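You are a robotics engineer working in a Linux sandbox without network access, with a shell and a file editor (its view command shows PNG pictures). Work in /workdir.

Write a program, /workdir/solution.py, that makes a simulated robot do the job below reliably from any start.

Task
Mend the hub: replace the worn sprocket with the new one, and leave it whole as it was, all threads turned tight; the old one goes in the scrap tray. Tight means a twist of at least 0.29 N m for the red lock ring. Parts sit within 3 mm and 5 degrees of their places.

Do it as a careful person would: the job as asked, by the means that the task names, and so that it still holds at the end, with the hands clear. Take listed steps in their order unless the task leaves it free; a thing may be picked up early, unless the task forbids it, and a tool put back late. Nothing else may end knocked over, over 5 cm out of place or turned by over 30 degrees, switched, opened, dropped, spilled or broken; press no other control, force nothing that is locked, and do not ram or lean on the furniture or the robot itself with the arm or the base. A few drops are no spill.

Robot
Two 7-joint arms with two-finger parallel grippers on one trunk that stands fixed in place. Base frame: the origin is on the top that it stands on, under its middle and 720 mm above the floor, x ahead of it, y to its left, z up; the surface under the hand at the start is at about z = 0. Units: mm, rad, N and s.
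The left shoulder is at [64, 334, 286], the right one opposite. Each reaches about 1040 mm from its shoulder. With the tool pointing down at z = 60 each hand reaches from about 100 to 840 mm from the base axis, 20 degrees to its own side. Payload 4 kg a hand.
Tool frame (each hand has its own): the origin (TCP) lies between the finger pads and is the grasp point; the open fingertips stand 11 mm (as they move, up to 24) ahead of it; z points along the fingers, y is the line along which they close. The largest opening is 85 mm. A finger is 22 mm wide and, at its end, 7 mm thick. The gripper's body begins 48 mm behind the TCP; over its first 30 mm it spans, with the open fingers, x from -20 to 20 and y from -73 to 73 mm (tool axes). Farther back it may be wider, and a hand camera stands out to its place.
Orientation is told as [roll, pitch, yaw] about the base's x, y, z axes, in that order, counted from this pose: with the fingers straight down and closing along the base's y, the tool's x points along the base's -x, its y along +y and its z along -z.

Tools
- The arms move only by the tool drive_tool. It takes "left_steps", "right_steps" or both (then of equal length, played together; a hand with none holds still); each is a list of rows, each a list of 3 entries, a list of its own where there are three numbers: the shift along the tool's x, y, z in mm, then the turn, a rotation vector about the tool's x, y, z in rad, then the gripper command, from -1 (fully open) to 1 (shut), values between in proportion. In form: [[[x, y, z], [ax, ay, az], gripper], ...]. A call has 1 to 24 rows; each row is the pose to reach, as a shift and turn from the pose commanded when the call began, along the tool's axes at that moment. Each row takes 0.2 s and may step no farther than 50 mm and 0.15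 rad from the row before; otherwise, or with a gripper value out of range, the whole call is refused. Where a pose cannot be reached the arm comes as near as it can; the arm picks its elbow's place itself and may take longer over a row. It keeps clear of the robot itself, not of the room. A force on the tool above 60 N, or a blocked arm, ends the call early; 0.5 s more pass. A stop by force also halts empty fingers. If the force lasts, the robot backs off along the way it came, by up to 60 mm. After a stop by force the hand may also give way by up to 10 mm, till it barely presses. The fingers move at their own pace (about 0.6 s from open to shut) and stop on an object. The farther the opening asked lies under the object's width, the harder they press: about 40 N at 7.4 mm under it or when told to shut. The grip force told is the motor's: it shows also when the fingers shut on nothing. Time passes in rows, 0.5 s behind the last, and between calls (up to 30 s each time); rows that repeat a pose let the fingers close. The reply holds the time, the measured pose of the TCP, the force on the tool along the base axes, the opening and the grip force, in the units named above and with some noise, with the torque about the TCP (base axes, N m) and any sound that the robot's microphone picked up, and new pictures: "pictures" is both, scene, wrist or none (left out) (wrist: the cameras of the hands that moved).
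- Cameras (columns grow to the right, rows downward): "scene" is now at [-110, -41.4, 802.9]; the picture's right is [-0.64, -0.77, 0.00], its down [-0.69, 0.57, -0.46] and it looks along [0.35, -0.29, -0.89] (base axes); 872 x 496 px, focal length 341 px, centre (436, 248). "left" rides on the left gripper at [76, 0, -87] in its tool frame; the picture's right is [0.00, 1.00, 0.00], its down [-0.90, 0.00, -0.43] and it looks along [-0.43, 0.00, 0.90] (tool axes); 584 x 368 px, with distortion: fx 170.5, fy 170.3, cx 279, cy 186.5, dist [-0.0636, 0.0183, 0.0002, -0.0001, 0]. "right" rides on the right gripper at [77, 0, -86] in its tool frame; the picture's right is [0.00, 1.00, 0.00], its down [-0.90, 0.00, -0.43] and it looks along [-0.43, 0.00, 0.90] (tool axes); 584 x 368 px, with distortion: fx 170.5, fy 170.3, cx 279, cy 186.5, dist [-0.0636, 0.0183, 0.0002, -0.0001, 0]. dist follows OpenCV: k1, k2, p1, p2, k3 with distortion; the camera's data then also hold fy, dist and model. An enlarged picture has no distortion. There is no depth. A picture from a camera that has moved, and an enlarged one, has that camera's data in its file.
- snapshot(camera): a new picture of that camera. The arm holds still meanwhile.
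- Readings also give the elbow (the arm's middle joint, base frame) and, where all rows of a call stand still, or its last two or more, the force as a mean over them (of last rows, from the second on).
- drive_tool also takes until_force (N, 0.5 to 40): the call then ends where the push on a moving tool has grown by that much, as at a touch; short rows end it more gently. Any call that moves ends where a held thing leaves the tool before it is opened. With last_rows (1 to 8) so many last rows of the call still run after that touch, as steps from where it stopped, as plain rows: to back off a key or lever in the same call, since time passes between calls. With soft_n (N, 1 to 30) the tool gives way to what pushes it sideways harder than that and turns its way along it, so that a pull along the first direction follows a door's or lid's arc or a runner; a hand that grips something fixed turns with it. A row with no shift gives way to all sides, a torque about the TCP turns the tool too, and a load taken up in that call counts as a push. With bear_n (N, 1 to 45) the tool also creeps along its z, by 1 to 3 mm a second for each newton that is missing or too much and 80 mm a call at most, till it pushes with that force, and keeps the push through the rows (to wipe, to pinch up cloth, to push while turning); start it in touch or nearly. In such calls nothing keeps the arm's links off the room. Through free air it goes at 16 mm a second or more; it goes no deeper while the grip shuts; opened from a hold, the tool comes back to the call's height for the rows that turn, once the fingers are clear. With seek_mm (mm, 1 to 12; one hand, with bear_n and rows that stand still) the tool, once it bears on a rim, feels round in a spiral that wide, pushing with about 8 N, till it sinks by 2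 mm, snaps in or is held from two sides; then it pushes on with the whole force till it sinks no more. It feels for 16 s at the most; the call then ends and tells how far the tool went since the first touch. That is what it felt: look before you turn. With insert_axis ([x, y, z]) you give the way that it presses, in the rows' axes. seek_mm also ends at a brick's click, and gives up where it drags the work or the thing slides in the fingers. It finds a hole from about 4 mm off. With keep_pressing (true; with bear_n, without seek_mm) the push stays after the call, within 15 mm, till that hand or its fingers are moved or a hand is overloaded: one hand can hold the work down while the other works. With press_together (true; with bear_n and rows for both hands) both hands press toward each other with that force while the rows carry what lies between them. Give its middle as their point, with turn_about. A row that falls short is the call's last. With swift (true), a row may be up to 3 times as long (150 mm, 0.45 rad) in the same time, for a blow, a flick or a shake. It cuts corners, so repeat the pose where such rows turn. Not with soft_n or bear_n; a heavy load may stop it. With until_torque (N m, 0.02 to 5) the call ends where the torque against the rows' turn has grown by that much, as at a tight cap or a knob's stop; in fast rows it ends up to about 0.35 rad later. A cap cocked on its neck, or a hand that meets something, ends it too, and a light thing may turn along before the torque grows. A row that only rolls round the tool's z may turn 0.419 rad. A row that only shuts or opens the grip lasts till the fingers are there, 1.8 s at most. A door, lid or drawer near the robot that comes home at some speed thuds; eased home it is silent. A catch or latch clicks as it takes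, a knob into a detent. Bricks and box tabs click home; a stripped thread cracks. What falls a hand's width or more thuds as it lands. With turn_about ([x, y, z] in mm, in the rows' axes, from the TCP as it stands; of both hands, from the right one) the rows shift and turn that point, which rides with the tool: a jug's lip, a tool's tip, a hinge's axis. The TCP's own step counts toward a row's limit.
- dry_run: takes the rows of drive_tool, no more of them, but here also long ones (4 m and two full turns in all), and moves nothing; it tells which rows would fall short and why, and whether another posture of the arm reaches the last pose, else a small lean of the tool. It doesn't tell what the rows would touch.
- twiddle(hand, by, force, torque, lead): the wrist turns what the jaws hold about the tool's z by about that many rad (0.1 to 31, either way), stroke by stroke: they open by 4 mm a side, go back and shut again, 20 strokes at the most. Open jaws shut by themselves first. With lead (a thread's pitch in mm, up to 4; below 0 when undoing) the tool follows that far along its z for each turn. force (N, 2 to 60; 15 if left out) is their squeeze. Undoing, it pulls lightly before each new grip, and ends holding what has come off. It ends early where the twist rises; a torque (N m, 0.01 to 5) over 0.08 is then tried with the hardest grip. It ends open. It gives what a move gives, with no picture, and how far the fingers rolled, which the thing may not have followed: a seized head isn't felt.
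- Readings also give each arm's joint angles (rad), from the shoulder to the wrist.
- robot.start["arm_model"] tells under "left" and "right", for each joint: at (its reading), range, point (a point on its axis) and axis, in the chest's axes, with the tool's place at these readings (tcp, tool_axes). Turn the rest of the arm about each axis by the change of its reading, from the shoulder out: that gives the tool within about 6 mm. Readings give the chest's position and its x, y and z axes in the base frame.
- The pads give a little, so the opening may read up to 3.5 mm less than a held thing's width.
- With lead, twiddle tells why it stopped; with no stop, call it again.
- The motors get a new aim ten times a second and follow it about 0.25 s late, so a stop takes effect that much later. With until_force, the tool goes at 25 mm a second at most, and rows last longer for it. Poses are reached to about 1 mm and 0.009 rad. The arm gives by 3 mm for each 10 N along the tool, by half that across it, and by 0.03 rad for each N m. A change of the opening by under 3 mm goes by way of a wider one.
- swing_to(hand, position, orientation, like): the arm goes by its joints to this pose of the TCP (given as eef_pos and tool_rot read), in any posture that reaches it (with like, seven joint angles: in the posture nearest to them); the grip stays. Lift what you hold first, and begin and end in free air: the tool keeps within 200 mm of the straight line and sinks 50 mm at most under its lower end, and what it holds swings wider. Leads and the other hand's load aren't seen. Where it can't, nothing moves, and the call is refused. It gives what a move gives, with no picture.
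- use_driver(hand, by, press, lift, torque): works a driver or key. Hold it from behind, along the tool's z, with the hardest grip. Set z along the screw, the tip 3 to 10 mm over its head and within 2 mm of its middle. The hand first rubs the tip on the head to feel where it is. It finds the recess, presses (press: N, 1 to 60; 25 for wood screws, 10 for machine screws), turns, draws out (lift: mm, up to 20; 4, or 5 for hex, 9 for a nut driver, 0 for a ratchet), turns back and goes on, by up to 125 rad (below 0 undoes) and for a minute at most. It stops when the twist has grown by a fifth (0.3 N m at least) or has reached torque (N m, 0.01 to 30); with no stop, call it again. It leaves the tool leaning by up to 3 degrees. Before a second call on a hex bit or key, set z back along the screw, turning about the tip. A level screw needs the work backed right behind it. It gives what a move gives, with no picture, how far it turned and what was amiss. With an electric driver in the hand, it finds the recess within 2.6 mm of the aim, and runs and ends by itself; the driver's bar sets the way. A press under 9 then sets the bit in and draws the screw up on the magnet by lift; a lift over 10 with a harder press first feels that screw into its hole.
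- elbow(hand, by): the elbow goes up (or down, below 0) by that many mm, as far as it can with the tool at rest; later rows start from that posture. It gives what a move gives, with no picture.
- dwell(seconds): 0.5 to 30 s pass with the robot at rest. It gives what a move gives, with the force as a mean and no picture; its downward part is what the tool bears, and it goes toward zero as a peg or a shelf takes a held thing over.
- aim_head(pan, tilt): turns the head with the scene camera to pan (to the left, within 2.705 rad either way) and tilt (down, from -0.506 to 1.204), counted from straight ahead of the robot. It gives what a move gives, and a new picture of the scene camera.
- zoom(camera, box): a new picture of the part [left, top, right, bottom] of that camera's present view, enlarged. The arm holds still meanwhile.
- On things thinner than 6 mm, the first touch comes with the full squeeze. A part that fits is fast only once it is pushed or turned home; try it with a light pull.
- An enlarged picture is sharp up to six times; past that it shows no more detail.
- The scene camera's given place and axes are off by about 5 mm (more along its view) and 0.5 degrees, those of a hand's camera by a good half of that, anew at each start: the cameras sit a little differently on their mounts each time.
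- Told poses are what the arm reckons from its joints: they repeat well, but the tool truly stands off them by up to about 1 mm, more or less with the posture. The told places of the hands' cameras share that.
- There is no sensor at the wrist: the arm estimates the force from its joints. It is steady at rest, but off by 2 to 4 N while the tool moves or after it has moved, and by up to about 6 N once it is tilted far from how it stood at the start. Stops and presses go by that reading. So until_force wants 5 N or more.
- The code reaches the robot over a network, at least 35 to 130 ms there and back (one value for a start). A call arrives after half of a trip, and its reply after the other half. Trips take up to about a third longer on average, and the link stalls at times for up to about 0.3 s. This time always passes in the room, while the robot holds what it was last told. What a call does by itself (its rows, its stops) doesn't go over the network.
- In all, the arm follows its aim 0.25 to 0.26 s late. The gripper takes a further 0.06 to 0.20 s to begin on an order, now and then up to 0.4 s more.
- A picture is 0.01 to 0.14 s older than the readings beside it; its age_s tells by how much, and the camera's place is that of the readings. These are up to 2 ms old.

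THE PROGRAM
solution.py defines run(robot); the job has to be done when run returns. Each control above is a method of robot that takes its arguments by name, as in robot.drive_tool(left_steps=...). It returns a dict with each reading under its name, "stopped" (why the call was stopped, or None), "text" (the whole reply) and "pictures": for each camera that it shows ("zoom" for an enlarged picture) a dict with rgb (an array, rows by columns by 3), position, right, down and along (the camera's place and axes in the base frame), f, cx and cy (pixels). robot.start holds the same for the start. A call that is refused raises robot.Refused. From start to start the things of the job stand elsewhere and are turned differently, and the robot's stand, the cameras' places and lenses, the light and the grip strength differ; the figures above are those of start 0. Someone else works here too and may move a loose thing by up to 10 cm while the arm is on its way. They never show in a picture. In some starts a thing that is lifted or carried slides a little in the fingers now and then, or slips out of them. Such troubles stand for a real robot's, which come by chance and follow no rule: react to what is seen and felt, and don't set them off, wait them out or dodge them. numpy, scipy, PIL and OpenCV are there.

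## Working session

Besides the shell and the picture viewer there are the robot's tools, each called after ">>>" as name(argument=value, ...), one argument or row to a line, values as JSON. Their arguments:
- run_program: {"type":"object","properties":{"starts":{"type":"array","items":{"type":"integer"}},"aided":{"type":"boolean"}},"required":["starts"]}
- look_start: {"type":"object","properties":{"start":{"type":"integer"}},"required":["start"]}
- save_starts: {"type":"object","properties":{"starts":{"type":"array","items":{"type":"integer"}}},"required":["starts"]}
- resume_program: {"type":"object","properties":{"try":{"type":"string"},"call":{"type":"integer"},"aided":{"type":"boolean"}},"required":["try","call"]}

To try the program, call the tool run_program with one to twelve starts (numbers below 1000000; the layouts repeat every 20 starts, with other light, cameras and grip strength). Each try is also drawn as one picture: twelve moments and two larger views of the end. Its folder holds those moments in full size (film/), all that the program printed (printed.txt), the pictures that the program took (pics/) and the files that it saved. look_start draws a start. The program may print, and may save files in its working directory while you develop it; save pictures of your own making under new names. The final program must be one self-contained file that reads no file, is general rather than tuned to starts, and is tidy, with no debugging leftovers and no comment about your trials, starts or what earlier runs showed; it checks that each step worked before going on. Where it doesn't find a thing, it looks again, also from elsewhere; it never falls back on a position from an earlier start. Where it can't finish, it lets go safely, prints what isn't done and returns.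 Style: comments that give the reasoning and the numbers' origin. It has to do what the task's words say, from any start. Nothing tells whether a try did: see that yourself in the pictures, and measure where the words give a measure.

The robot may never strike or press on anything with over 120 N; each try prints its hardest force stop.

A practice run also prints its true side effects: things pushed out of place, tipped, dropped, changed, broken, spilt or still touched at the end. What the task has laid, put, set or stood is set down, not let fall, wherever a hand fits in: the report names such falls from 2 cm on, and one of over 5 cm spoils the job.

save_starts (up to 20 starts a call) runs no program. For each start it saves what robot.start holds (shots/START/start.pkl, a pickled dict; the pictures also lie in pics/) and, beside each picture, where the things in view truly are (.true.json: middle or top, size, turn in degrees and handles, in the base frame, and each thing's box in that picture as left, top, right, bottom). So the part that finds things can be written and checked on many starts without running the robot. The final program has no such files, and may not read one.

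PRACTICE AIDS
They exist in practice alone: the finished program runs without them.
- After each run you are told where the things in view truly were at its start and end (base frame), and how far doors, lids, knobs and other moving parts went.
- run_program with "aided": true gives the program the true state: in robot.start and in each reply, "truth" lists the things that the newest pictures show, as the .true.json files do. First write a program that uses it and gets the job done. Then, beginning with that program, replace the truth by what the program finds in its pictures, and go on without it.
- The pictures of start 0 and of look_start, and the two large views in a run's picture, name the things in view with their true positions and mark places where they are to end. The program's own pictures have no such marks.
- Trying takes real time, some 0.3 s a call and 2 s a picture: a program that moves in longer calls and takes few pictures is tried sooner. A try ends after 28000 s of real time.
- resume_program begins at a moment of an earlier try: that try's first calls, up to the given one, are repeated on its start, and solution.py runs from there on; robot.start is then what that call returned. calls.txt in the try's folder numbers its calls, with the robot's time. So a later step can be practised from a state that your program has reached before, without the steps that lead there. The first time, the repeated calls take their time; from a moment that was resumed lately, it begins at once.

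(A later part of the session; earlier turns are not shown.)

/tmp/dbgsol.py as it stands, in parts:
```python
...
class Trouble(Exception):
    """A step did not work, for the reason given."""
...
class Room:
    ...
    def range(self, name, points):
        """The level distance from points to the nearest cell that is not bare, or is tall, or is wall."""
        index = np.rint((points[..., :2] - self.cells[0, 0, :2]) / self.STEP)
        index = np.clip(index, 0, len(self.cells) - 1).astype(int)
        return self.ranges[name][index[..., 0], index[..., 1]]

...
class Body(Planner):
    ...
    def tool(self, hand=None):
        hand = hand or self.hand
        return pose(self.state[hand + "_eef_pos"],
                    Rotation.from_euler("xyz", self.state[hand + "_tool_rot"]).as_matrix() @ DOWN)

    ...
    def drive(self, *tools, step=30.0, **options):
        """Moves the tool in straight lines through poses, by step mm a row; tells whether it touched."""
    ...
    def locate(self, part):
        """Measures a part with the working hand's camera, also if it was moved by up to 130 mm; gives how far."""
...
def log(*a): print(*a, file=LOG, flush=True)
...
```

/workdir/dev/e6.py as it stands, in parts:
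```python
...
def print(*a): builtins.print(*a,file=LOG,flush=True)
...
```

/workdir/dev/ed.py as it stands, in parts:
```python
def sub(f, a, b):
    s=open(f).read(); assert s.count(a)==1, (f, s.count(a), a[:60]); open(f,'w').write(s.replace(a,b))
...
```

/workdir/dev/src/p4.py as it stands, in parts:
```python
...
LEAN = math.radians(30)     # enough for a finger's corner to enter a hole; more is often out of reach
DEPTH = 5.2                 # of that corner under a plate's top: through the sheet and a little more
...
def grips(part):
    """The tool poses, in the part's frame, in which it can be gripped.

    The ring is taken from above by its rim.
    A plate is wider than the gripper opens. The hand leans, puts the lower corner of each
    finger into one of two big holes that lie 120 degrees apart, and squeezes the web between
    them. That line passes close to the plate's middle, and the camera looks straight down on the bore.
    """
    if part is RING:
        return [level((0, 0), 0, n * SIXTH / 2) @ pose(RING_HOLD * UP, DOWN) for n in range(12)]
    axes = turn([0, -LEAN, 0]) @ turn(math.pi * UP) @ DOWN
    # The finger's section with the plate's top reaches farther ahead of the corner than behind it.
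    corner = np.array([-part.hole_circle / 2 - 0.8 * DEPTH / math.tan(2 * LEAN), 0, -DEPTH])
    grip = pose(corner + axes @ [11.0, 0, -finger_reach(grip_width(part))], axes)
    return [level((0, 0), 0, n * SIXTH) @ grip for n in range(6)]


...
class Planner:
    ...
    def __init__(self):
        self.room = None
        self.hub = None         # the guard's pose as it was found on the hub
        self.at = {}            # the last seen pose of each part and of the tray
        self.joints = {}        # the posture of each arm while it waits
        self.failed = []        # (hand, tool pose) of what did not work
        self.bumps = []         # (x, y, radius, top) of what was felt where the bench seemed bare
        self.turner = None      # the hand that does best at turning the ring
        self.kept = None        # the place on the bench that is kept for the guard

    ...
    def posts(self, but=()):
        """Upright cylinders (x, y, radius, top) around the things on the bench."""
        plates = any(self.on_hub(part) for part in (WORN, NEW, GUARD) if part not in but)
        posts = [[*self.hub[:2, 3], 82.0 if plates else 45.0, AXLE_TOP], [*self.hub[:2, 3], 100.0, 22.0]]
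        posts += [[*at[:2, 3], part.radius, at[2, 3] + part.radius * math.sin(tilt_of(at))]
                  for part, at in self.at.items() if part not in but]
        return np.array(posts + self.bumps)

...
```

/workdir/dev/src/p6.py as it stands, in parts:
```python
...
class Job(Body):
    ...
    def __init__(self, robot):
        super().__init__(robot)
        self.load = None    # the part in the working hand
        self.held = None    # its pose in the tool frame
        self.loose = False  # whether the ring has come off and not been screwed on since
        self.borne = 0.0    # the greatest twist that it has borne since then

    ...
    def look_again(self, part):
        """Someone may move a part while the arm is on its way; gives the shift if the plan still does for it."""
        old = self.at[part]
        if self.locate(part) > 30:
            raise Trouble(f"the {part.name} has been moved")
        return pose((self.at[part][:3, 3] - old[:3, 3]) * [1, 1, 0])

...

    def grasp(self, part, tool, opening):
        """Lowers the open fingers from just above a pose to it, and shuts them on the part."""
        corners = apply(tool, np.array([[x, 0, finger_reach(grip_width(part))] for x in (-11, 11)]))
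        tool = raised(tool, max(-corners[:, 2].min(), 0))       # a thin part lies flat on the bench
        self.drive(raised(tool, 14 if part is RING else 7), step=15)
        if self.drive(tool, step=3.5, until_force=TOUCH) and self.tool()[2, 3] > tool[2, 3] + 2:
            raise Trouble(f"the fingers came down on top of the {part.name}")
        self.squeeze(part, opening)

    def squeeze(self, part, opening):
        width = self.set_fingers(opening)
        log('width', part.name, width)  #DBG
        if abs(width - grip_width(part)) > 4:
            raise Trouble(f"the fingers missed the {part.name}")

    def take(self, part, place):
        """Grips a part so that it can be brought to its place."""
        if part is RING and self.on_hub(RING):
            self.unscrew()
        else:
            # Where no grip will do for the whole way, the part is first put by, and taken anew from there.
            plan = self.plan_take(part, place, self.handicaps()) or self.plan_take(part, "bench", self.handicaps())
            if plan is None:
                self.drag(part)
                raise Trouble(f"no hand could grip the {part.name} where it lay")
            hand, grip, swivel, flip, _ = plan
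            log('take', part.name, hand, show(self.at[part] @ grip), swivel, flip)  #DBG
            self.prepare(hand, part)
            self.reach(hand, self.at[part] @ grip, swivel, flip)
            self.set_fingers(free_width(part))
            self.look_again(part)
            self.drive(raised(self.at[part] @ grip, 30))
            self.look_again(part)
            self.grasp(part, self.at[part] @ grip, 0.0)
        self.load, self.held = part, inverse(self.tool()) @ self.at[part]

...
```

View /workdir/runs/038_start425/film.png

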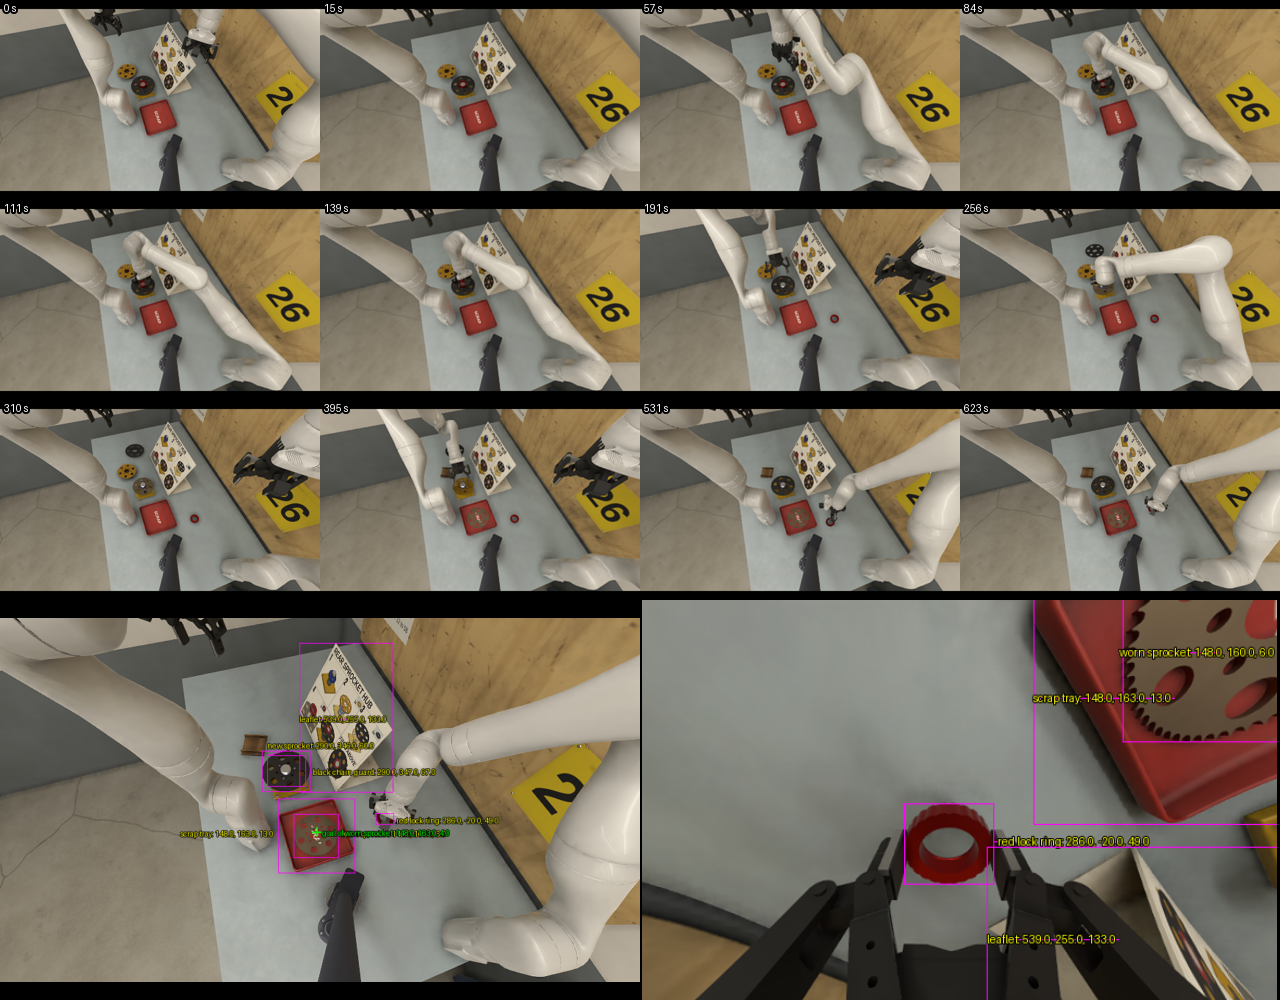

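>>> run_program(
  starts=[645,425,505,400,401,402,403,404,413,415,418,419],
)

```text
start 645: the program ran to its end; ended at 916 s after 488 calls; force stops 0; side effects: none; picture: runs/040_start645/film.png
truly, at the start (base frame, mm): new sprocket middle [374.0, 547.0, 21.0], turned -156.0 degrees; black chain guard middle [290.0, 347.0, 67.0], turned -135.0 degrees; red lock ring middle [290.0, 347.0, 79.0], turned -135.0 degrees; worn sprocket middle [290.0, 347.0, 60.0], turned -135.0 degrees; scrap tray top [148.0, 163.0, 4.0], turned -135.0 degrees; sprocket rest middle [374.0, 547.0, 10.0], turned -156.0 degrees; leaflet middle [539.0, 255.0, 133.0], turned -134.0 degrees; scrap tray middle [148.0, 163.0, 13.0], turned -135.0 degrees
truly, at the end (base frame, mm): new sprocket middle [374.0, 547.0, 21.0], turned -156.0 degrees; black chain guard middle [642.0, 693.0, 5.0], turned -40.0 degrees; red lock ring middle [483.0, 713.0, 8.0], turned -65.0 degrees; worn sprocket middle [290.0, 346.0, 60.0], turned -135.0 degrees; scrap tray top [148.0, 163.0, 4.0], turned -135.0 degrees

start 425: the program ran to its end; ended at 1297 s after 642 calls; force stops 0; side effects: none; picture: runs/040_start425/film.png
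truly, at the start (base frame, mm): new sprocket middle [374.0, 547.0, 21.0], turned -156.0 degrees; black chain guard middle [290.0, 346.0, 67.0], turned -135.0 degrees; red lock ring middle [290.0, 346.0, 79.0], turned -135.0 degrees; worn sprocket middle [290.0, 346.0, 60.0], turned -135.0 degrees; scrap tray top [148.0, 163.0, 4.0], turned -135.0 degrees; sprocket rest middle [374.0, 547.0, 10.0], turned -156.0 degrees; leaflet middle [539.0, 255.0, 133.0], turned -134.0 degrees; scrap tray middle [148.0, 163.0, 13.0], turned -135.0 degrees
truly, at the end (base frame, mm): new sprocket middle [374.0, 547.0, 21.0], turned -156.0 degrees; black chain guard middle [606.0, 621.0, 5.0], turned -60.0 degrees; red lock ring middle [465.0, 721.0, 8.0], turned -66.0 degrees; worn sprocket middle [289.0, 348.0, 72.0], turned -135.0 degrees; scrap tray top [148.0, 163.0, 4.0], turned -135.0 degrees

start 505: the program ran to its end; ended at 1319 s after 720 calls; force stops 0; side effects: none; picture: runs/040_start505/film.png
truly, at the start (base frame, mm): new sprocket middle [374.0, 547.0, 21.0], turned -156.0 degrees; black chain guard middle [290.0, 347.0, 67.0], turned -135.0 degrees; red lock ring middle [290.0, 347.0, 79.0], turned -135.0 degrees; worn sprocket middle [290.0, 347.0, 60.0], turned -135.0 degrees; scrap tray top [148.0, 163.0, 4.0], turned -135.0 degrees; sprocket rest middle [374.0, 547.0, 10.0], turned -156.0 degrees; leaflet middle [539.0, 255.0, 133.0], turned -134.0 degrees; scrap tray middle [148.0, 163.0, 13.0], turned -135.0 degrees
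truly, at the end (base frame, mm): new sprocket middle [374.0, 547.0, 21.0], turned -156.0 degrees; black chain guard middle [599.0, 621.0, 5.0], turned -60.0 degrees; red lock ring middle [459.0, 719.0, 8.0], turned -65.0 degrees; worn sprocket middle [290.0, 347.0, 60.0], turned -135.0 degrees; scrap tray top [148.0, 163.0, 4.0], turned -135.0 degrees; scrap tray middle [148.0, 163.0, 13.0], turned -135.0 degrees; leaflet middle [539.0, 255.0, 133.0], turned -134.0 degrees; sprocket rest middle [374.0, 547.0, 10.0], turned -156.0 degrees

start 400: the program ran to its end; ended at 605 s after 449 calls; force stops 0; side effects: none; picture: runs/040_start400/film.png
truly, at the start (base frame, mm): new sprocket middle [184.0, 47.0, 21.0], turned -129.0 degrees; black chain guard middle [260.0, -100.0, 67.0], turned -90.0 degrees; red lock ring middle [260.0, -100.0, 79.0], turned -90.0 degrees; worn sprocket middle [260.0, -100.0, 60.0], turned -90.0 degrees; scrap tray top [290.0, -330.0, 4.0], turned -90.0 degrees; scrap tray middle [290.0, -330.0, 13.0], turned -90.0 degrees; leaflet middle [669.0, -184.0, 133.0], turned -101.0 degrees
truly, at the end (base frame, mm): new sprocket middle [184.0, 47.0, 21.0], turned -129.0 degrees; black chain guard middle [508.0, 163.0, 5.0], turned -80.0 degrees; red lock ring middle [368.0, 83.0, 8.0], turned -20.0 degrees; worn sprocket middle [260.0, -100.0, 60.0], turned -90.0 degrees; scrap tray top [290.0, -330.0, 4.0], turned -90.0 degrees

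start 401: the program ran to its end; ended at 812 s after 549 calls; force stops 0; side effects: none; picture: runs/040_start401/film.png
truly, at the start (base frame, mm): new sprocket middle [789.0, 250.0, 21.0], turned -158.0 degrees; black chain guard middle [600.0, 140.0, 67.0], turned -180.0 degrees; red lock ring middle [600.0, 140.0, 79.0], turned -180.0 degrees; worn sprocket middle [600.0, 140.0, 60.0], turned -180.0 degrees; scrap tray top [370.0, 110.0, 4.0], turned -180.0 degrees; leaflet middle [564.0, -267.0, 133.0], turned -169.0 degrees; scrap tray middle [370.0, 110.0, 13.0], turned -180.0 degrees; sprocket rest middle [789.0, 250.0, 10.0], turned -158.0 degrees
truly, at the end (base frame, mm): new sprocket middle [789.0, 250.0, 21.0], turned -158.0 degrees; black chain guard middle [491.0, 332.0, 5.0], turned 180.0 degrees; red lock ring middle [630.0, 333.0, 8.0], turned -111.0 degrees; worn sprocket middle [600.0, 140.0, 60.0], turned -180.0 degrees; scrap tray top [370.0, 110.0, 4.0], turned -180.0 degrees

start 402: the program ran to its end; ended at 652 s after 498 calls; force stops 0; side effects: none; picture: runs/040_start402/film.png
truly, at the start (base frame, mm): new sprocket middle [190.0, 85.0, 21.0], turned -77.0 degrees; black chain guard middle [210.0, -150.0, 67.0], turned -90.0 degrees; red lock ring middle [210.0, -150.0, 79.0], turned -90.0 degrees; worn sprocket middle [210.0, -150.0, 60.0], turned -90.0 degrees; scrap tray top [240.0, -380.0, 4.0], turned -90.0 degrees; leaflet middle [598.0, -260.0, 133.0], turned -74.0 degrees; scrap tray middle [240.0, -380.0, 13.0], turned -90.0 degrees
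truly, at the end (base frame, mm): new sprocket middle [190.0, 85.0, 21.0], turned -77.0 degrees; black chain guard middle [443.0, 219.0, 5.0], turned -80.0 degrees; red lock ring middle [363.0, 79.0, 8.0], turned -13.0 degrees; worn sprocket middle [210.0, -150.0, 60.0], turned -90.0 degrees; scrap tray top [240.0, -380.0, 4.0], turned -90.0 degrees

start 403: the program ran to its end; ended at 613 s after 431 calls; force stops 0; side effects: none; picture: runs/040_start403/film.png
truly, at the start (base frame, mm): new sprocket middle [341.0, 149.0, 21.0], turned -63.0 degrees; black chain guard middle [210.0, 50.0, 67.0], turned -90.0 degrees; red lock ring middle [210.0, 50.0, 79.0], turned -90.0 degrees; worn sprocket middle [210.0, 50.0, 60.0], turned -90.0 degrees; scrap tray top [240.0, -180.0, 4.0], turned -90.0 degrees; leaflet middle [616.0, -10.0, 133.0], turned -77.0 degrees; scrap tray middle [240.0, -180.0, 13.0], turned -90.0 degrees; sprocket rest middle [341.0, 149.0, 10.0], turned -63.0 degrees
truly, at the end (base frame, mm): new sprocket middle [341.0, 149.0, 21.0], turned -63.0 degrees; black chain guard middle [391.0, -496.0, 5.0], turned -120.0 degrees; red lock ring middle [472.0, -355.0, 8.0], turned -4.0 degrees; worn sprocket middle [210.0, 50.0, 60.0], turned -150.0 degrees; scrap tray top [240.0, -180.0, 4.0], turned -90.0 degrees

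start 404: the program ran to its end; ended at 902 s after 497 calls; force stops 0; side effects: none; picture: runs/040_start404/film.png
truly, at the start (base frame, mm): new sprocket middle [347.0, 142.0, 21.0], turned -93.0 degrees; black chain guard middle [260.0, 0.0, 67.0], turned -90.0 degrees; red lock ring middle [260.0, 0.0, 79.0], turned -90.0 degrees; worn sprocket middle [260.0, 0.0, 60.0], turned -90.0 degrees; scrap tray top [290.0, -230.0, 4.0], turned -90.0 degrees; leaflet middle [552.0, 122.0, 133.0], turned -93.0 degrees; sprocket rest middle [347.0, 142.0, 10.0], turned -93.0 degrees; scrap tray middle [290.0, -230.0, 13.0], turned -90.0 degrees
truly, at the end (base frame, mm): new sprocket middle [347.0, 142.0, 21.0], turned -93.0 degrees; black chain guard middle [517.0, -424.0, 5.0], turned -139.0 degrees; red lock ring middle [358.0, 325.0, 8.0], turned 59.0 degrees; worn sprocket middle [260.0, 0.0, 60.0], turned -90.0 degrees; scrap tray top [290.0, -230.0, 4.0], turned -90.0 degrees
Trying again: stopped in row 10 (left hand): the held thing left the tool; the commanded pose is now the measured one.

start 413: the program ran to its end; ended at 669 s after 487 calls; force stops 0; side effects: none; picture: runs/040_start413/film.png
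truly, at the start (base frame, mm): new sprocket middle [778.0, 76.0, 21.0], turned -152.0 degrees; black chain guard middle [550.0, 140.0, 67.0], turned 180.0 degrees; red lock ring middle [550.0, 140.0, 79.0], turned 180.0 degrees; worn sprocket middle [550.0, 140.0, 60.0], turned 180.0 degrees; scrap tray top [320.0, 110.0, 4.0], turned 180.0 degrees; leaflet middle [650.0, -186.0, 133.0], turned 176.0 degrees; scrap tray middle [320.0, 110.0, 13.0], turned 180.0 degrees
truly, at the end (base frame, mm): new sprocket middle [778.0, 76.0, 21.0], turned -152.0 degrees; black chain guard middle [807.0, 308.0, 5.0], turned 178.0 degrees; red lock ring middle [618.0, 365.0, 8.0], turned -105.0 degrees; worn sprocket middle [550.0, 140.0, 60.0], turned 180.0 degrees; scrap tray top [320.0, 110.0, 4.0], turned 180.0 degrees
Trying again: stopped in row 7 (left hand): the held thing left the tool; the commanded pose is now the measured one.
Trying again: stopped in row 3 (left hand): the held thing left the tool; the commanded pose is now the measured one.

start 415: the program ran to its end; ended at 716 s after 517 calls; force stops 0; side effects: none; picture: runs/040_start415/film.png
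truly, at the start (base frame, mm): new sprocket middle [332.0, 159.0, 21.0], turned -77.0 degrees; black chain guard middle [260.0, -100.0, 67.0], turned -90.0 degrees; red lock ring middle [260.0, -100.0, 79.0], turned -90.0 degrees; worn sprocket middle [260.0, -100.0, 60.0], turned -90.0 degrees; scrap tray top [290.0, -330.0, 4.0], turned -90.0 degrees; leaflet middle [599.0, -163.0, 133.0], turned -85.0 degrees; scrap tray middle [290.0, -330.0, 13.0], turned -90.0 degrees; sprocket rest middle [332.0, 159.0, 10.0], turned -77.0 degrees
truly, at the end (base frame, mm): new sprocket middle [332.0, 159.0, 21.0], turned -77.0 degrees; black chain guard middle [359.0, 399.0, 5.0], turned -80.0 degrees; red lock ring middle [478.0, 277.0, 8.0], turned -20.0 degrees; worn sprocket middle [260.0, -100.0, 60.0], turned -90.0 degrees; scrap tray top [290.0, -330.0, 4.0], turned -90.0 degrees

start 418: the program ran to its end; ended at 690 s after 503 calls; force stops 1, the hardest at 60 N; side effects: none; picture: runs/040_start418/film.png
truly, at the start (base frame, mm): new sprocket middle [147.0, 125.0, 21.0], turned -103.0 degrees; black chain guard middle [210.0, -50.0, 67.0], turned -90.0 degrees; red lock ring middle [210.0, -50.0, 79.0], turned -90.0 degrees; worn sprocket middle [210.0, -50.0, 60.0], turned -90.0 degrees; scrap tray top [240.0, -280.0, 4.0], turned -90.0 degrees; leaflet middle [546.0, -120.0, 133.0], turned -104.0 degrees
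truly, at the end (base frame, mm): new sprocket middle [147.0, 125.0, 21.0], turned -103.0 degrees; black chain guard middle [363.0, 214.0, 5.0], turned -80.0 degrees; red lock ring middle [521.0, 336.0, 8.0], turned -20.0 degrees; worn sprocket middle [210.0, -50.0, 60.0], turned -90.0 degrees; scrap tray top [240.0, -280.0, 4.0], turned -90.0 degrees
Trying again: stopped in row 3 (left hand): the force on the tool passed its limit at 60 N (the readings are from after the stop); the commanded pose is now the measured one.
Trying again: the arm falls short of a pose.

start 419: the program ran to its end; ended at 704 s after 481 calls; force stops 0; side effects: none; picture: runs/040_start419/film.png
truly, at the start (base frame, mm): new sprocket middle [340.0, 144.0, 21.0], turned -56.0 degrees; black chain guard middle [260.0, -100.0, 67.0], turned -90.0 degrees; red lock ring middle [260.0, -100.0, 79.0], turned -90.0 degrees; worn sprocket middle [260.0, -100.0, 60.0], turned -90.0 degrees; scrap tray top [290.0, -330.0, 4.0], turned -90.0 degrees; leaflet middle [601.0, -212.0, 133.0], turned -94.0 degrees; sprocket rest middle [340.0, 144.0, 10.0], turned -56.0 degrees; scrap tray middle [290.0, -330.0, 13.0], turned -90.0 degrees
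truly, at the end (base frame, mm): new sprocket middle [340.0, 144.0, 21.0], turned -56.0 degrees; black chain guard middle [338.0, 374.0, 5.0], turned -80.0 degrees; red lock ring middle [519.0, 233.0, 8.0], turned -20.0 degrees; worn sprocket middle [260.0, -100.0, 60.0], turned -90.0 degrees; scrap tray top [290.0, -330.0, 4.0], turned -90.0 degrees
```

```bash
cd /workdir; cp dev/final_v6.py solution.py; for v in 0 1 2 3; do echo "variant $v"; grep -h "^TRIAL $v" runs/040_*/log.txt | awk '{print $4}' | sort -n | tr '\n' ' '; echo; done; grep -h "^TRIAL.*trouble" runs/040_*/log.txt | cut -c1-100 | sort | uniq -c; grep TRIAL runs/040_start425/log.txt runs/040_start505/log.txt | cut -c10-130
```

```text
variant 0
stuck stuck trouble trouble trouble trouble trouble trouble trouble trouble trouble trouble trouble trouble trouble trouble trouble trouble trouble trouble trouble trouble trouble trouble trouble trouble trouble trouble trouble trouble trouble trouble trouble trouble trouble trouble trouble trouble trouble trouble trouble trouble trouble trouble 0.1 0.3 0.3 0.4 0.4 0.5 0.5 0.6 0.7 0.7 0.9 1.0 1.0 1.0 1.5 1.8 1.9 2.0 2.1 3.9 5.3 5.4 6.0 6.6 6.6 8.5 8.5 9.6 11.7 12.6 13.3 15.4 20.6 
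variant 1
trouble trouble trouble trouble trouble trouble trouble trouble trouble trouble trouble trouble trouble trouble trouble trouble trouble trouble trouble trouble trouble trouble trouble trouble trouble trouble trouble trouble trouble trouble trouble trouble trouble trouble trouble trouble trouble 0.1 0.1 0.2 0.3 0.3 0.3 0.3 0.4 0.4 0.5 0.5 0.5 0.5 0.7 0.7 0.8 0.8 0.9 0.9 1.0 1.0 1.1 1.1 1.2 1.4 1.4 1.5 1.5 1.6 1.7 2.1 2.5 2.7 2.8 3.4 4.0 5.9 6.3 6.9 8.6 9.6 13.7 13.8 21.6 
variant 2
-0.3 -0.2 -0.2 -0.2 trouble trouble trouble trouble trouble trouble trouble trouble trouble trouble trouble trouble trouble trouble trouble trouble trouble trouble trouble trouble trouble trouble trouble trouble trouble trouble trouble trouble trouble trouble trouble trouble trouble 0.1 0.1 0.1 0.2 0.2 0.3 0.3 0.3 0.4 0.4 0.4 0.4 0.4 0.5 0.6 0.6 0.6 0.6 0.7 0.7 0.8 0.8 0.9 1.0 1.1 1.1 1.2 1.3 1.7 2.0 2.2 2.6 3.7 3.9 4.1 5.9 6.2 10.0 10.6 12.1 12.7 
variant 3
trouble trouble trouble trouble trouble trouble trouble trouble trouble trouble trouble trouble trouble trouble trouble trouble trouble trouble trouble trouble trouble trouble trouble trouble trouble trouble trouble trouble trouble trouble trouble trouble trouble trouble 0.2 0.2 0.3 0.3 0.3 0.3 0.4 0.4 0.4 0.4 0.5 0.5 0.5 0.5 0.5 0.5 0.5 0.6 0.6 0.6 0.6 0.7 0.7 0.7 0.8 1.1 1.1 1.1 1.2 1.2 1.3 1.3 1.4 1.7 2.1 2.5 2.5 2.9 3.3 5.8 7.7 9.0 12.0 24.5 
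      4 TRIAL 0 left trouble stopped in row 8 (left hand): the held thing left the tool; the comman
     22 TRIAL 0 left trouble the worn sprocket cannot be brought to the hub in this grip
      1 TRIAL 0 right trouble stopped in row 7 (right hand): the held thing left the tool; the comma
      3 TRIAL 0 right trouble stopped in row 8 (right hand): the held thing left the tool; the comma
      3 TRIAL 0 right trouble stopped in row 9 (right hand): the held thing left the tool; the comma
      2 TRIAL 0 right trouble stuck
      2 TRIAL 0 right trouble the arm falls short of a pose
      5 TRIAL 0 right trouble the worn sprocket cannot be brought to the hub in this grip
      3 TRIAL 1 left trouble stopped in row 8 (left hand): the held thing left the tool; the comman
     21 TRIAL 1 left trouble the worn sprocket cannot be brought to the hub in this grip
      1 TRIAL 1 right trouble stopped in row 8 (right hand): the held thing left the tool; the comma
     12 TRIAL 1 right trouble the worn sprocket cannot be brought to the hub in this grip
      2 TRIAL 2 left trouble stopped in row 8 (left hand): the held thing left the tool; the comman
     18 TRIAL 2 left trouble the worn sprocket cannot be brought to the hub in this grip
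      1 TRIAL 2 right trouble stopped in row 8 (right hand): the held thing left the tool; the comma
     12 TRIAL 2 right trouble the worn sprocket cannot be brought to the hub in this grip
      3 TRIAL 3 left trouble stopped in row 8 (left hand): the held thing left the tool; the comman
     19 TRIAL 3 left trouble the worn sprocket cannot be brought to the hub in this grip
      1 TRIAL 3 right trouble the arm falls short of a pose
     11 TRIAL 3 right trouble the worn sprocket cannot be brought to the hub in this grip
start425/log.txt:TRIAL 2 right 10.6 moved 1.2 0.2 2.9 shift 0.4 0.1 end -0.9 0.8 grip 37
start425/log.txt:TRIAL 2 right trouble the worn sprocket cannot be brought to the hub in this grip
start425/log.txt:TRIAL 3 right 0.3 moved 1.5 0.1 2.1 shift 0.5 0.1 end 0.4 0.4 grip 36
start425/log.txt:TRIAL 3 right trouble the worn sprocket cannot be brought to the hub in this grip
start425/log.txt:TRIAL 0 right trouble the arm falls short of a pose
start425/log.txt:TRIAL 1 right 1.2 moved 1.6 1.0 2.6 shift 0.0 0.0 end -0.1 0.0 grip 36
start425/log.txt:TRIAL 1 right trouble the worn sprocket cannot be brought to the hub in this grip
start425/log.txt:TRIAL 2 right 0.9 moved 1.2 0.7 2.3 shift 0.5 -0.3 end -0.2 1.4 grip 37
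start425/log.txt:TRIAL 2 right trouble the worn sprocket cannot be brought to the hub in this grip
start425/log.txt:TRIAL 3 right 0.2 moved 1.5 0.4 3.2 shift 0.5 0.2 end -0.1 -0.2 grip 37
start425/log.txt:TRIAL 3 right trouble the worn sprocket cannot be brought to the hub in this grip
start425/log.txt:TRIAL 0 right trouble stopped in row 7 (right hand): the held thing left the tool; the comma
start425/log.txt:TRIAL 1 right 8.6 moved 1.8 0.7 2.0 shift 0.0 0.0 end -0.6 2.1 grip 36
start425/log.txt:TRIAL 1 right trouble the worn sprocket cannot be brought to the hub in this grip
start425/log.txt:TRIAL 2 right 2.2 moved 1.6 -0.1 2.8 shift 0.6 0.2 end -0.8 0.8 grip 36
start425/log.txt:TRIAL 2 right trouble the worn sprocket cannot be brought to the hub in this grip
start425/log.txt:TRIAL 3 right 0.6 moved 1.8 0.6 2.2 shift 0.5 -0.0 end 0.8 1.1 grip 36
start425/log.txt:TRIAL 3 right trouble the worn sprocket cannot be brought to the hub in this grip
start425/log.txt:TRIAL 0 right 20.6 moved 2.0 1.1 2.6 shift 0.0 0.0 end 1.8 0.7 grip 36
start425/log.txt:TRIAL 0 right trouble the worn sprocket cannot be brought to the hub in this grip
start425/log.txt:TRIAL 1 right 5.9 moved 1.2 0.9 1.8 shift 0.0 0.0 end -0.5 1.2 grip 37
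start425/log.txt:TRIAL 1 right trouble the worn sprocket cannot be brought to the hub in this grip
start425/log.txt:TRIAL 2 right 0.1 moved 1.3 1.0 2.0 shift 0.4 -0.1 end -0.2 1.6 grip 36
start425/log.txt:TRIAL 2 right trouble the worn sprocket cannot be brought to the hub in this grip
start425/log.txt:TRIAL 3 right 1.3 moved 1.6 0.1 2.1 shift 0.5 0.1 end 0.0 0.8 grip 36
start425/log.txt:TRIAL 3 right trouble the worn sprocket cannot be brought to the hub in this grip
start425/log.txt:TRIAL 0 right stuck moved 1.7 0.5 2.7 shift 0.0 0.0 end 2.9 0.5 grip 36
start425/log.txt:TRIAL 0 right trouble stuck
start425/log.txt:TRIAL 1 right 0.9 moved 2.1 1.0 1.4 shift 0.0 0.0 end 0.1 1.1 grip 36
start425/log.txt:TRIAL 1 right trouble the worn sprocket cannot be brought to the hub in this grip
start505/log.txt:TRIAL 3 right 0.8 moved 1.7 -0.5 1.9 shift 0.3 -0.0 end 0.2 -0.1 grip 33
start505/log.txt:TRIAL 0 right stuck moved 1.8 -0.8 1.8 shift 0.0 0.0 end 2.1 -0.2 grip 28
start505/log.txt:TRIAL 0 right trouble stuck
start505/log.txt:TRIAL 1 right 1.5 moved 1.2 -0.7 2.1 shift 0.0 0.0 end 0.2 -0.4 grip 33
start505/log.txt:TRIAL 1 right trouble the worn sprocket cannot be brought to the hub in this grip
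start505/log.txt:TRIAL 2 right 0.6 moved 2.1 -0.7 1.9 shift 0.2 -0.2 end 0.8 0.9 grip 34
start505/log.txt:TRIAL 3 right 7.7 moved 1.5 -0.4 2.7 shift -0.2 -0.1 end -0.1 -0.4 grip 34
start505/log.txt:TRIAL 3 right trouble the worn sprocket cannot be brought to the hub in this grip
start505/log.txt:TRIAL 0 right 5.3 moved 2.3 -0.0 2.2 shift 0.0 0.0 end -0.3 0.6 grip 34
start505/log.txt:TRIAL 0 right trouble the worn sprocket cannot be brought to the hub in this grip
start505/log.txt:TRIAL 1 right 6.9 moved 1.6 -0.4 1.8 shift 0.0 0.0 end 1.7 -0.7 grip 34
start505/log.txt:TRIAL 1 right trouble the worn sprocket cannot be brought to the hub in this grip
start505/log.txt:TRIAL 2 right 1.3 moved 1.7 -0.7 2.0 shift -0.2 -0.1 end 0.1 1.5 grip 33
start505/log.txt:TRIAL 2 right trouble the worn sprocket cannot be brought to the hub in this grip
start505/log.txt:TRIAL 3 right 0.5 moved 2.1 -0.6 1.7 shift -0.2 -0.1 end 0.3 0.4 grip 34
start505/log.txt:TRIAL 0 right 15.4 moved 1.6 -0.7 2.7 shift 0.0 0.0 end 0.4 0.6 grip 34
start505/log.txt:TRIAL 0 right trouble the worn sprocket cannot be brought to the hub in this grip
start505/log.txt:TRIAL 1 right 0.5 moved 1.4 -0.6 2.2 shift 0.0 0.0 end 0.1 1.3 grip 33
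start505/log.txt:TRIAL 2 right 0.1 moved 1.4 -1.0 2.3 shift 0.4 -0.4 end 0.3 -0.4 grip 33
start505/log.txt:TRIAL 2 right trouble the worn sprocket cannot be brought to the hub in this grip
start505/log.txt:TRIAL 3 right 0.4 moved 1.8 0.1 1.7 shift -0.1 -0.3 end 0.5 0.3 grip 33
start505/log.txt:TRIAL 0 right 9.6 moved 1.6 -0.4 1.8 shift 0.0 0.0 end -0.2 0.8 grip 34
start505/log.txt:TRIAL 0 right trouble the worn sprocket cannot be brought to the hub in this grip
start505/log.txt:TRIAL 1 right 21.6 moved 1.5 -1.0 1.9 shift 0.0 0.0 end 2.6 -1.8 grip 33
start505/log.txt:TRIAL 1 right trouble the worn sprocket cannot be brought to the hub in this grip
start505/log.txt:TRIAL 2 right -0.2 moved 2.0 -0.1 2.0 shift 0.2 -0.3 end 1.0 0.7 grip 33
```

```bash
cd /workdir; grep -n -B25 -A25 'passed its limit' runs/040_start418/log.txt | cut -c1-230 | head -90
```

```text
609-   #360 482.7 drive 9 l [234.1, -37.3, 160.6] [0.0, 0.553, 0.506] F [-0.5, 0.6, -0.6] Tz -0.2 w 79.6 0.1 [ 0.11  0.78 -1.01  1.83  0.11  0.89  1.59]  
610-travel [278.57 184.93 480.37] (0, True, 160.0) [ 0.24 -0.1  -0.29  1.39 -0.03  1.84  2.6 ]
611-   #361 486.4 swing 0 l [278.2, 185.1, 480.5] [-0.003, 0.002, 0.004] F [0.7, 1.3, -1.5] Tz -0.07 w 79.6 0.1 [ 0.17 -0.09 -0.34  1.38 -0.04  1.85  2.62]  
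612-   #362 487.2 drive 1 l [278.4, 184.9, 480.2] [-0.003, 0.004, 0.004] F [1.0, 2.1, -1.6] Tz -0.05 w 79.2 0.0   
613-   #363 snapshot scene
614-   #364 zoom scene
615-  fit worn sprocket [149.  126.2  23.6] yaw 16.7 tilt [-2.6 -1.1] share 0.00 rival 0.31
616-   #365 zoom scene
617-  fit worn sprocket [332.3 200.3  64.7] yaw 40.2 tilt [-0.4 -0.2] share 0.38 rival 0.94
618-   #366 zoom scene
619-  fit worn sprocket [149.1 126.3  23.4] yaw 16.7 tilt [-2.5 -1.1] share 0.00 rival 0.30
620-   #367 zoom scene
621-  fit worn sprocket [332.5 200.5  64.7] yaw 40.2 tilt [-0.1  0.4] share 0.38 rival 0.95
622-   #368 snapshot scene
623-   #369 zoom scene
624-  fit worn sprocket [212.3 -49.4  60.4] yaw 29.3 tilt [-2.9 -0.8] share 0.65 rival 0.36
625-measure scene worn sprocket [218.9 -50.1  45. ] yaw 29.3 tilt [0. 0.] 
626-travel [218.86 -50.09 160.  ] (0, True, 160.0) [ 1.17  0.42  0.    1.85  0.    0.88 -0.65]
627-   #370 506.7 swing 0 l [219.4, -50.4, 160.1] [0.002, 0.004, 2.614] F [2.8, 0.3, 1.1] Tz 0.14 w 79.2 0.0 [ 1.17  0.42  0.    1.85  0.    0.87 -0.64]  
628-   #371 507.4 drive 1 l [218.6, -50.0, 160.1] [-0.002, -0.007, 2.623] F [0.2, 1.2, 1.0] Tz 0.03 w 79.2 0.1   
629-   #372 508.4 drive 2 l [218.4, -50.2, 160.0] [-0.005, -0.007, 2.622] F [0.3, 2.2, 0.7] Tz 0.04 w 79.6 0.1   
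630-   #373 zoom left
631-  fit worn sprocket [211.2 -49.4  61.6] yaw 29.0 tilt [-0.2 -0.1] share 0.82 rival 0.42
632-measure left worn sprocket [211.4 -49.5  62. ] yaw 29.0 tilt [0. 0.] 
633-   #374 510.1 drive 2 l [218.4, -50.2, 160.0] [-0.005, -0.007, 2.622] F [0.8, 1.9, 0.0] Tz 0.03 w 0.0 29.5   
634:   #375 511.5 drive 3 l [212.9, -48.6, 105.3] [-0.004, 0.0, 2.623] F [1.9, 2.2, 5.7] Tz 0.01 w 0.0 30.0  stopped in row 3 (left hand): the force on the tool passed its limit at 60 N (the readings 
635:TROUBLE stopped in row 3 (left hand): the force on the tool passed its limit at 60 N (the readings are from after the stop); the commanded pose is now the measured one
636-   #376 513.5 drive 2 l [212.8, -48.3, 105.4] [-0.004, -0.002, 2.623] F [1.1, 0.3, -0.5] Tz -0.02 w 80.0 0.0   
637-   #377 516.2 drive 6 l [213.0, -48.7, 160.2] [-0.002, 0.0, 2.623] F [0.6, 1.5, -1.4] Tz -0.04 w 80.0 0.2   
638-   #378 517.0 drive 1 l [212.9, -48.5, 159.8] [-0.004, -0.002, 2.623] F [0.4, 1.5, -0.3] Tz -0.08 w 80.0 0.0   
639-   #379 zoom left
640-  fit worn sprocket [211.1 -49.2  61.7] yaw 29.0 tilt [-0.1 -0.2] share 0.83 rival 0.42
641-measure left worn sprocket [211.2 -49.3  62. ] yaw 29.0 tilt [0. 0.] 
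642-take worn sprocket left [234.6 -36.3  76.9] yaw -151.0 tilt [-25.1 -13.9] -1.0 1
643-travel [234.6  -36.32 260.  ] (0, True, 260.0) [ 0.12  0.72 -1.    1.86  0.09  0.89  1.59]
644-   #380 518.7 drive 3 l [213.3, -48.3, 260.9] [-0.002, 0.0, 2.623] F [0.8, 1.4, -1.8] Tz 0.01 w 80.0 0.1   
645-   #381 526.0 swing 0 l [234.4, -36.0, 259.6] [0.005, 0.524, 0.508] F [0.0, 0.9, 0.0] Tz -0.06 w 80.0 0.0 [ 0.12  0.55 -0.97  1.68 -0.09  1.16  1.65]  
646-   #382 527.2 drive 3 l [234.5, -37.6, 160.4] [-0.004, 0.527, 0.501] F [1.2, 0.4, 0.7] Tz -0.1 w 80.0 0.1   
647-   #383 528.1 drive 2 l [234.8, -37.1, 160.4] [-0.005, 0.523, 0.501] F [-0.1, 0.6, 0.1] Tz -0.03 w 80.0 0.0   
648-   #384 zoom left
649-  fit worn sprocket [211.1 -49.1  62.5] yaw 29.0 tilt [-1.3 -0.8] share 0.89 rival 0.40
650-measure left worn sprocket [211.1 -49.1  62. ] yaw 29.0 tilt [0. 0.] 
651-   #385 529.3 drive 2 l [234.7, -36.6, 106.6] [-0.004, 0.525, 0.501] F [0.6, 1.8, 0.1] Tz 0.11 w 80.0 0.0   
652-   #386 zoom left
653-  fit worn sprocket [210.8 -49.4  62.1] yaw 29.0 tilt [-0.5 -0.2] share 0.83 rival 0.33
654-measure left worn sprocket [210.8 -49.5  62. ] yaw 29.0 tilt [0. 0.] 
655-   #387 530.4 drive 2 l [234.8, -37.2, 83.6] [-0.004, 0.525, 0.501] F [0.8, 1.3, 1.7] Tz 0.2 w 79.6 0.1   
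656-   #388 531.3 drive 2 l [235.0, -37.3, 77.2] [-0.004, 0.525, 0.501] F [0.2, 1.7, 1.5] Tz 0.26 w 80.0 0.0   
657-   #389 533.0 drive 2 l [233.1, -37.1, 78.4] [0.0, 0.527, 0.506] F [-0.7, 2.8, 5.4] Tz 0.08 w 68.0 36.2   
658-width worn sprocket 68.0
659-   #390 zoom left
660-  fit worn sprocket [210.5 -49.3  62.9] yaw 29.3 tilt [-1.7 -0.9] share 0.69 rival 0.34
```

```bash
cd /workdir; for d in runs/040_*; do echo "$(basename $d): $(grep '^TRIAL' $d/log.txt | grep -v 'cannot be brought\|trouble stuck' | awk '{printf "%s:%s ", $2, ($4=="trouble"? "LOST":$4)}') $(grep -m1 -o 'grip [0-9]*' $d/log.txt) $(grep -m1 ^TRIAL $d/log.txt | cut -d' ' -f3)"; done; python3 - <<'E'
import glob,re,numpy as np
R=[]
for f in glob.glob('/workdir/runs/040_*/log.txt'):
    for l in open(f):
        m=re.match(r'TRIAL (\d) \w+ (-?[\d.]+) moved (\S+) (\S+) (\S+) shift (\S+) (\S+) end (\S+) (\S+) grip (\S+)',l)
        if m: R.append([float(x) for x in m.groups()])
R=np.array(R); np.set_printoptions(precision=2,suppress=True,linewidth=200)
for v in range(4):
    r=R[R[:,0]==v]; print(v,len(r),'mean',r[:,2:].mean(0),'sd',r[:,2:].std(0)); b=r[:,1]>3; print('   bad',r[b,2:].mean(0),' good',r[~b,2:].mean(0))
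E
```

```text
040_start400: 0:1.0 1:LOST 2:0.3 3:1.2 0:0.5 1:0.5 2:0.5 3:1.1 0:1.0 1:6.3 2:0.3 3:0.6 0:6.6 1:0.3 2:0.6 3:1.3  grip 33 left
040_start401: 3:0.2 0:0.9 1:1.4 2:0.2 3:1.2 0:0.1 1:LOST 2:0.3 3:0.4 0:2.1 1:1.5 2:1.1 3:0.6 0:1.5 1:0.5 2:0.4  grip 28 left
040_start402: 0:0.7 1:0.7 2:-0.3 3:0.4 0:11.7 1:0.2 2:-0.2 3:2.1 0:0.6 1:0.1 2:-0.2 3:0.3 0:6.6 1:0.3 2:0.6 3:0.3  grip 41 left
040_start403: 0:LOST 1:1.0 2:0.4 3:0.7 0:LOST 1:0.9 2:1.2 3:2.9 0:5.4 1:1.0 2:0.8 3:24.5 0:LOST 1:3.4 2:0.1 3:3.3  grip 32 right
040_start404: 3:0.5 0:2.0 1:9.6 2:LOST 3:0.5 0:0.3 1:4.0 2:0.8 3:5.8 0:1.0 1:0.1 2:0.4 3:0.3 0:8.5 1:2.7 2:4.1  grip 24 left
040_start413: 2:3.9 3:0.4 0:1.9 1:0.3 2:0.4 3:0.5 0:0.4 1:0.3 2:0.4 3:0.7 0:0.4 1:0.5 2:0.2 3:0.5 0:0.7 1:0.4  grip 42 left
040_start415: 3:1.1 0:6.0 1:0.8 2:3.7 3:0.7 0:3.9 1:2.8 2:5.9 3:0.5 0:1.8 1:1.1 2:0.7 3:1.7 0:8.5 1:0.4 2:0.6  grip 42 left
040_start418: 2:1.1 3:LOST 0:LOST 1:0.8 2:12.1 3:LOST 0:LOST 1:1.1 2:12.7 3:LOST 0:0.3 1:1.4 2:0.7 3:12.0 0:0.5 1:13.7  grip 36 left
040_start419: 2:1.0 3:2.5 0:12.6 1:2.5 2:LOST 3:1.1 0:LOST 1:1.6 2:2.0 3:1.4 0:LOST 1:LOST 2:1.7 3:2.5 0:13.3 1:2.1  grip 31 left
040_start425: 2:10.6 3:0.3 0:LOST 1:1.2 2:0.9 3:0.2 0:LOST 1:8.6 2:2.2 3:0.6 0:20.6 1:5.9 2:0.1 3:1.3 0:stuck 1:0.9  grip 37 right
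040_start505: 3:0.8 0:stuck 1:1.5 2:0.6 3:7.7 0:5.3 1:6.9 2:1.3 3:0.5 0:15.4 1:0.5 2:0.1 3:0.4 0:9.6 1:21.6 2:-0.2  grip 33 right
040_start645: 1:1.7 2:6.2 3:9.0 0:LOST 1:0.7 2:2.6 3:LOST 0:LOST 1:13.8 2:10.0 3:0.6 0:LOST 1:LOST 2:LOST 3:0.5 0:LOST  grip 29 right
0 33 mean [ 1.22  0.12  1.8   0.    0.   -0.19  0.13 34.48] sd [0.66 0.67 0.35 0.   0.   0.5  0.43 6.37]
   bad [ 1.22  0.12  1.95  0.    0.   -0.16  0.21 35.14]  good [ 1.22  0.11  1.69  0.    0.   -0.22  0.07 34.  ]
1 44 mean [ 0.95  0.1   1.69  0.    0.   -0.    0.08 34.18] sd [0.62 0.58 0.32 0.   0.   0.64 0.67 5.71]
   bad [ 0.99  0.14  1.75  0.    0.    0.02  0.17 31.6 ]  good [ 0.94  0.09  1.67  0.    0.   -0.01  0.06 34.94]
2 45 mean [ 0.9   0.13  1.74  0.15  0.03 -0.19  0.18 34.2 ] sd [0.64 0.57 0.4  0.29 0.31 0.46 0.57 5.43]
   bad [ 1.   -0.08  1.89  0.04 -0.12 -0.57  0.11 35.11]  good [ 0.88  0.18  1.7   0.17  0.07 -0.09  0.19 33.97]
3 44 mean [ 0.93  0.19  1.75  0.18  0.09  0.12  0.17 33.61] sd [0.68 0.54 0.37 0.27 0.29 1.09 0.44 5.91]
   bad [ 1.2   0.25  1.73 -0.03  0.07  0.75 -0.05 30.5 ]  good [ 0.88  0.18  1.75  0.21  0.09  0.02  0.21 34.11]
```

```bash
cd /workdir/dev; cat > /tmp/e.py <<'E'
from ed import *
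P4,P6='src/p4.py','src/p6.py'
sub(P4,'''    # The finger's section with the plate's top reaches farther ahead of the corner than behind it.
    corner = np.array([-part.hole_circle / 2 - 0.8 * DEPTH / math.tan(2 * LEAN), 0, -DEPTH])
''','''    # The squeeze centres the finger's section with the middle of the sheet, 0.6 of the depth over the corner,
    # in the hole; that section reaches farther ahead of the corner than behind it.
    corner = np.array([-part.hole_circle / 2 - 0.6 * DEPTH / math.tan(2 * LEAN), 0, -DEPTH])
''')
sub(P4,'''        self.joints = {}        # the posture of each arm while it waits
''','''        self.load = None        # the part in the working hand
        self.joints = {}        # the posture of each arm while it waits
''')
sub(P4,'''        """Upright cylinders (x, y, radius, top) around the things on the bench."""
''','''        """Upright cylinders (x, y, radius, top) around the things on the bench."""
        but = [*but, self.load]
''')
sub(P6,'''        self.load = None    # the part in the working hand
        self.held = None    # its pose in the tool frame
''','''        self.held = None    # the load's pose in the tool frame
''')
sub(P6,'''        if self.locate(part) > 30:
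            raise Trouble(f"the {part.name} has been moved")
''','''        if self.locate(part) > 30 or abs(self.at[part][2, 3] - old[2, 3]) > 10:
            raise Trouble(f"the {part.name} lies elsewhere than it was last seen")
''')
sub(P6,'''            self.grasp(part, self.at[part] @ grip, 0.0)
''','''            self.grasp(part, self.at[part] @ grip)
            # The squeeze draws the hand off its aim by a mm or two. Pulling against that, it would make a plate
            # rub on the pins and tip in the fingers, so the aim follows.
            self.drive(self.tool())
''')
sub(P6,'''    def grasp(self, part, tool, opening):''','''    def grasp(self, part, tool):''')
sub(P6,'''            raise Trouble(f"the fingers came down on top of the {part.name}")
        self.squeeze(part, opening)
''','''            raise Trouble(f"the fingers came down on top of the {part.name}")
        self.squeeze(part, 0.0)
''')
E
PYTHONPATH=. python3 /tmp/e.py; grep -n 'grasp(' src/*; ./build.sh final; python3 lint.py; ./build.sh
```

```text
src/p6.py:76:    def grasp(self, part, tool):
src/p6.py:109:            self.grasp(part, self.at[part] @ grip)
 1393  9868 74622 ../solution.py
unused ['_', 'run']
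undefined ['refusal', 'trouble']
self attrs undefined []
long []
 1436 10227 77723 ../solution.py
```

```bash
cd /workdir/dev; cat > /tmp/e.py <<'E'
from ed import *
sub('src/p4.py','''    # The squeeze centres the finger's section with the middle of the sheet, 0.6 of the depth over the corner,
    # in the hole; that section reaches farther ahead of the corner than behind it.
''','''    # The squeeze centres a finger in its hole at the middle of the sheet, 0.6 of the depth over the corner.
    # At that height the finger reaches farther ahead of the corner than behind it.
''')
E
PYTHONPATH=. python3 /tmp/e.py; ./build.sh
```

```text
 1436 10229 77721 ../solution.py
```

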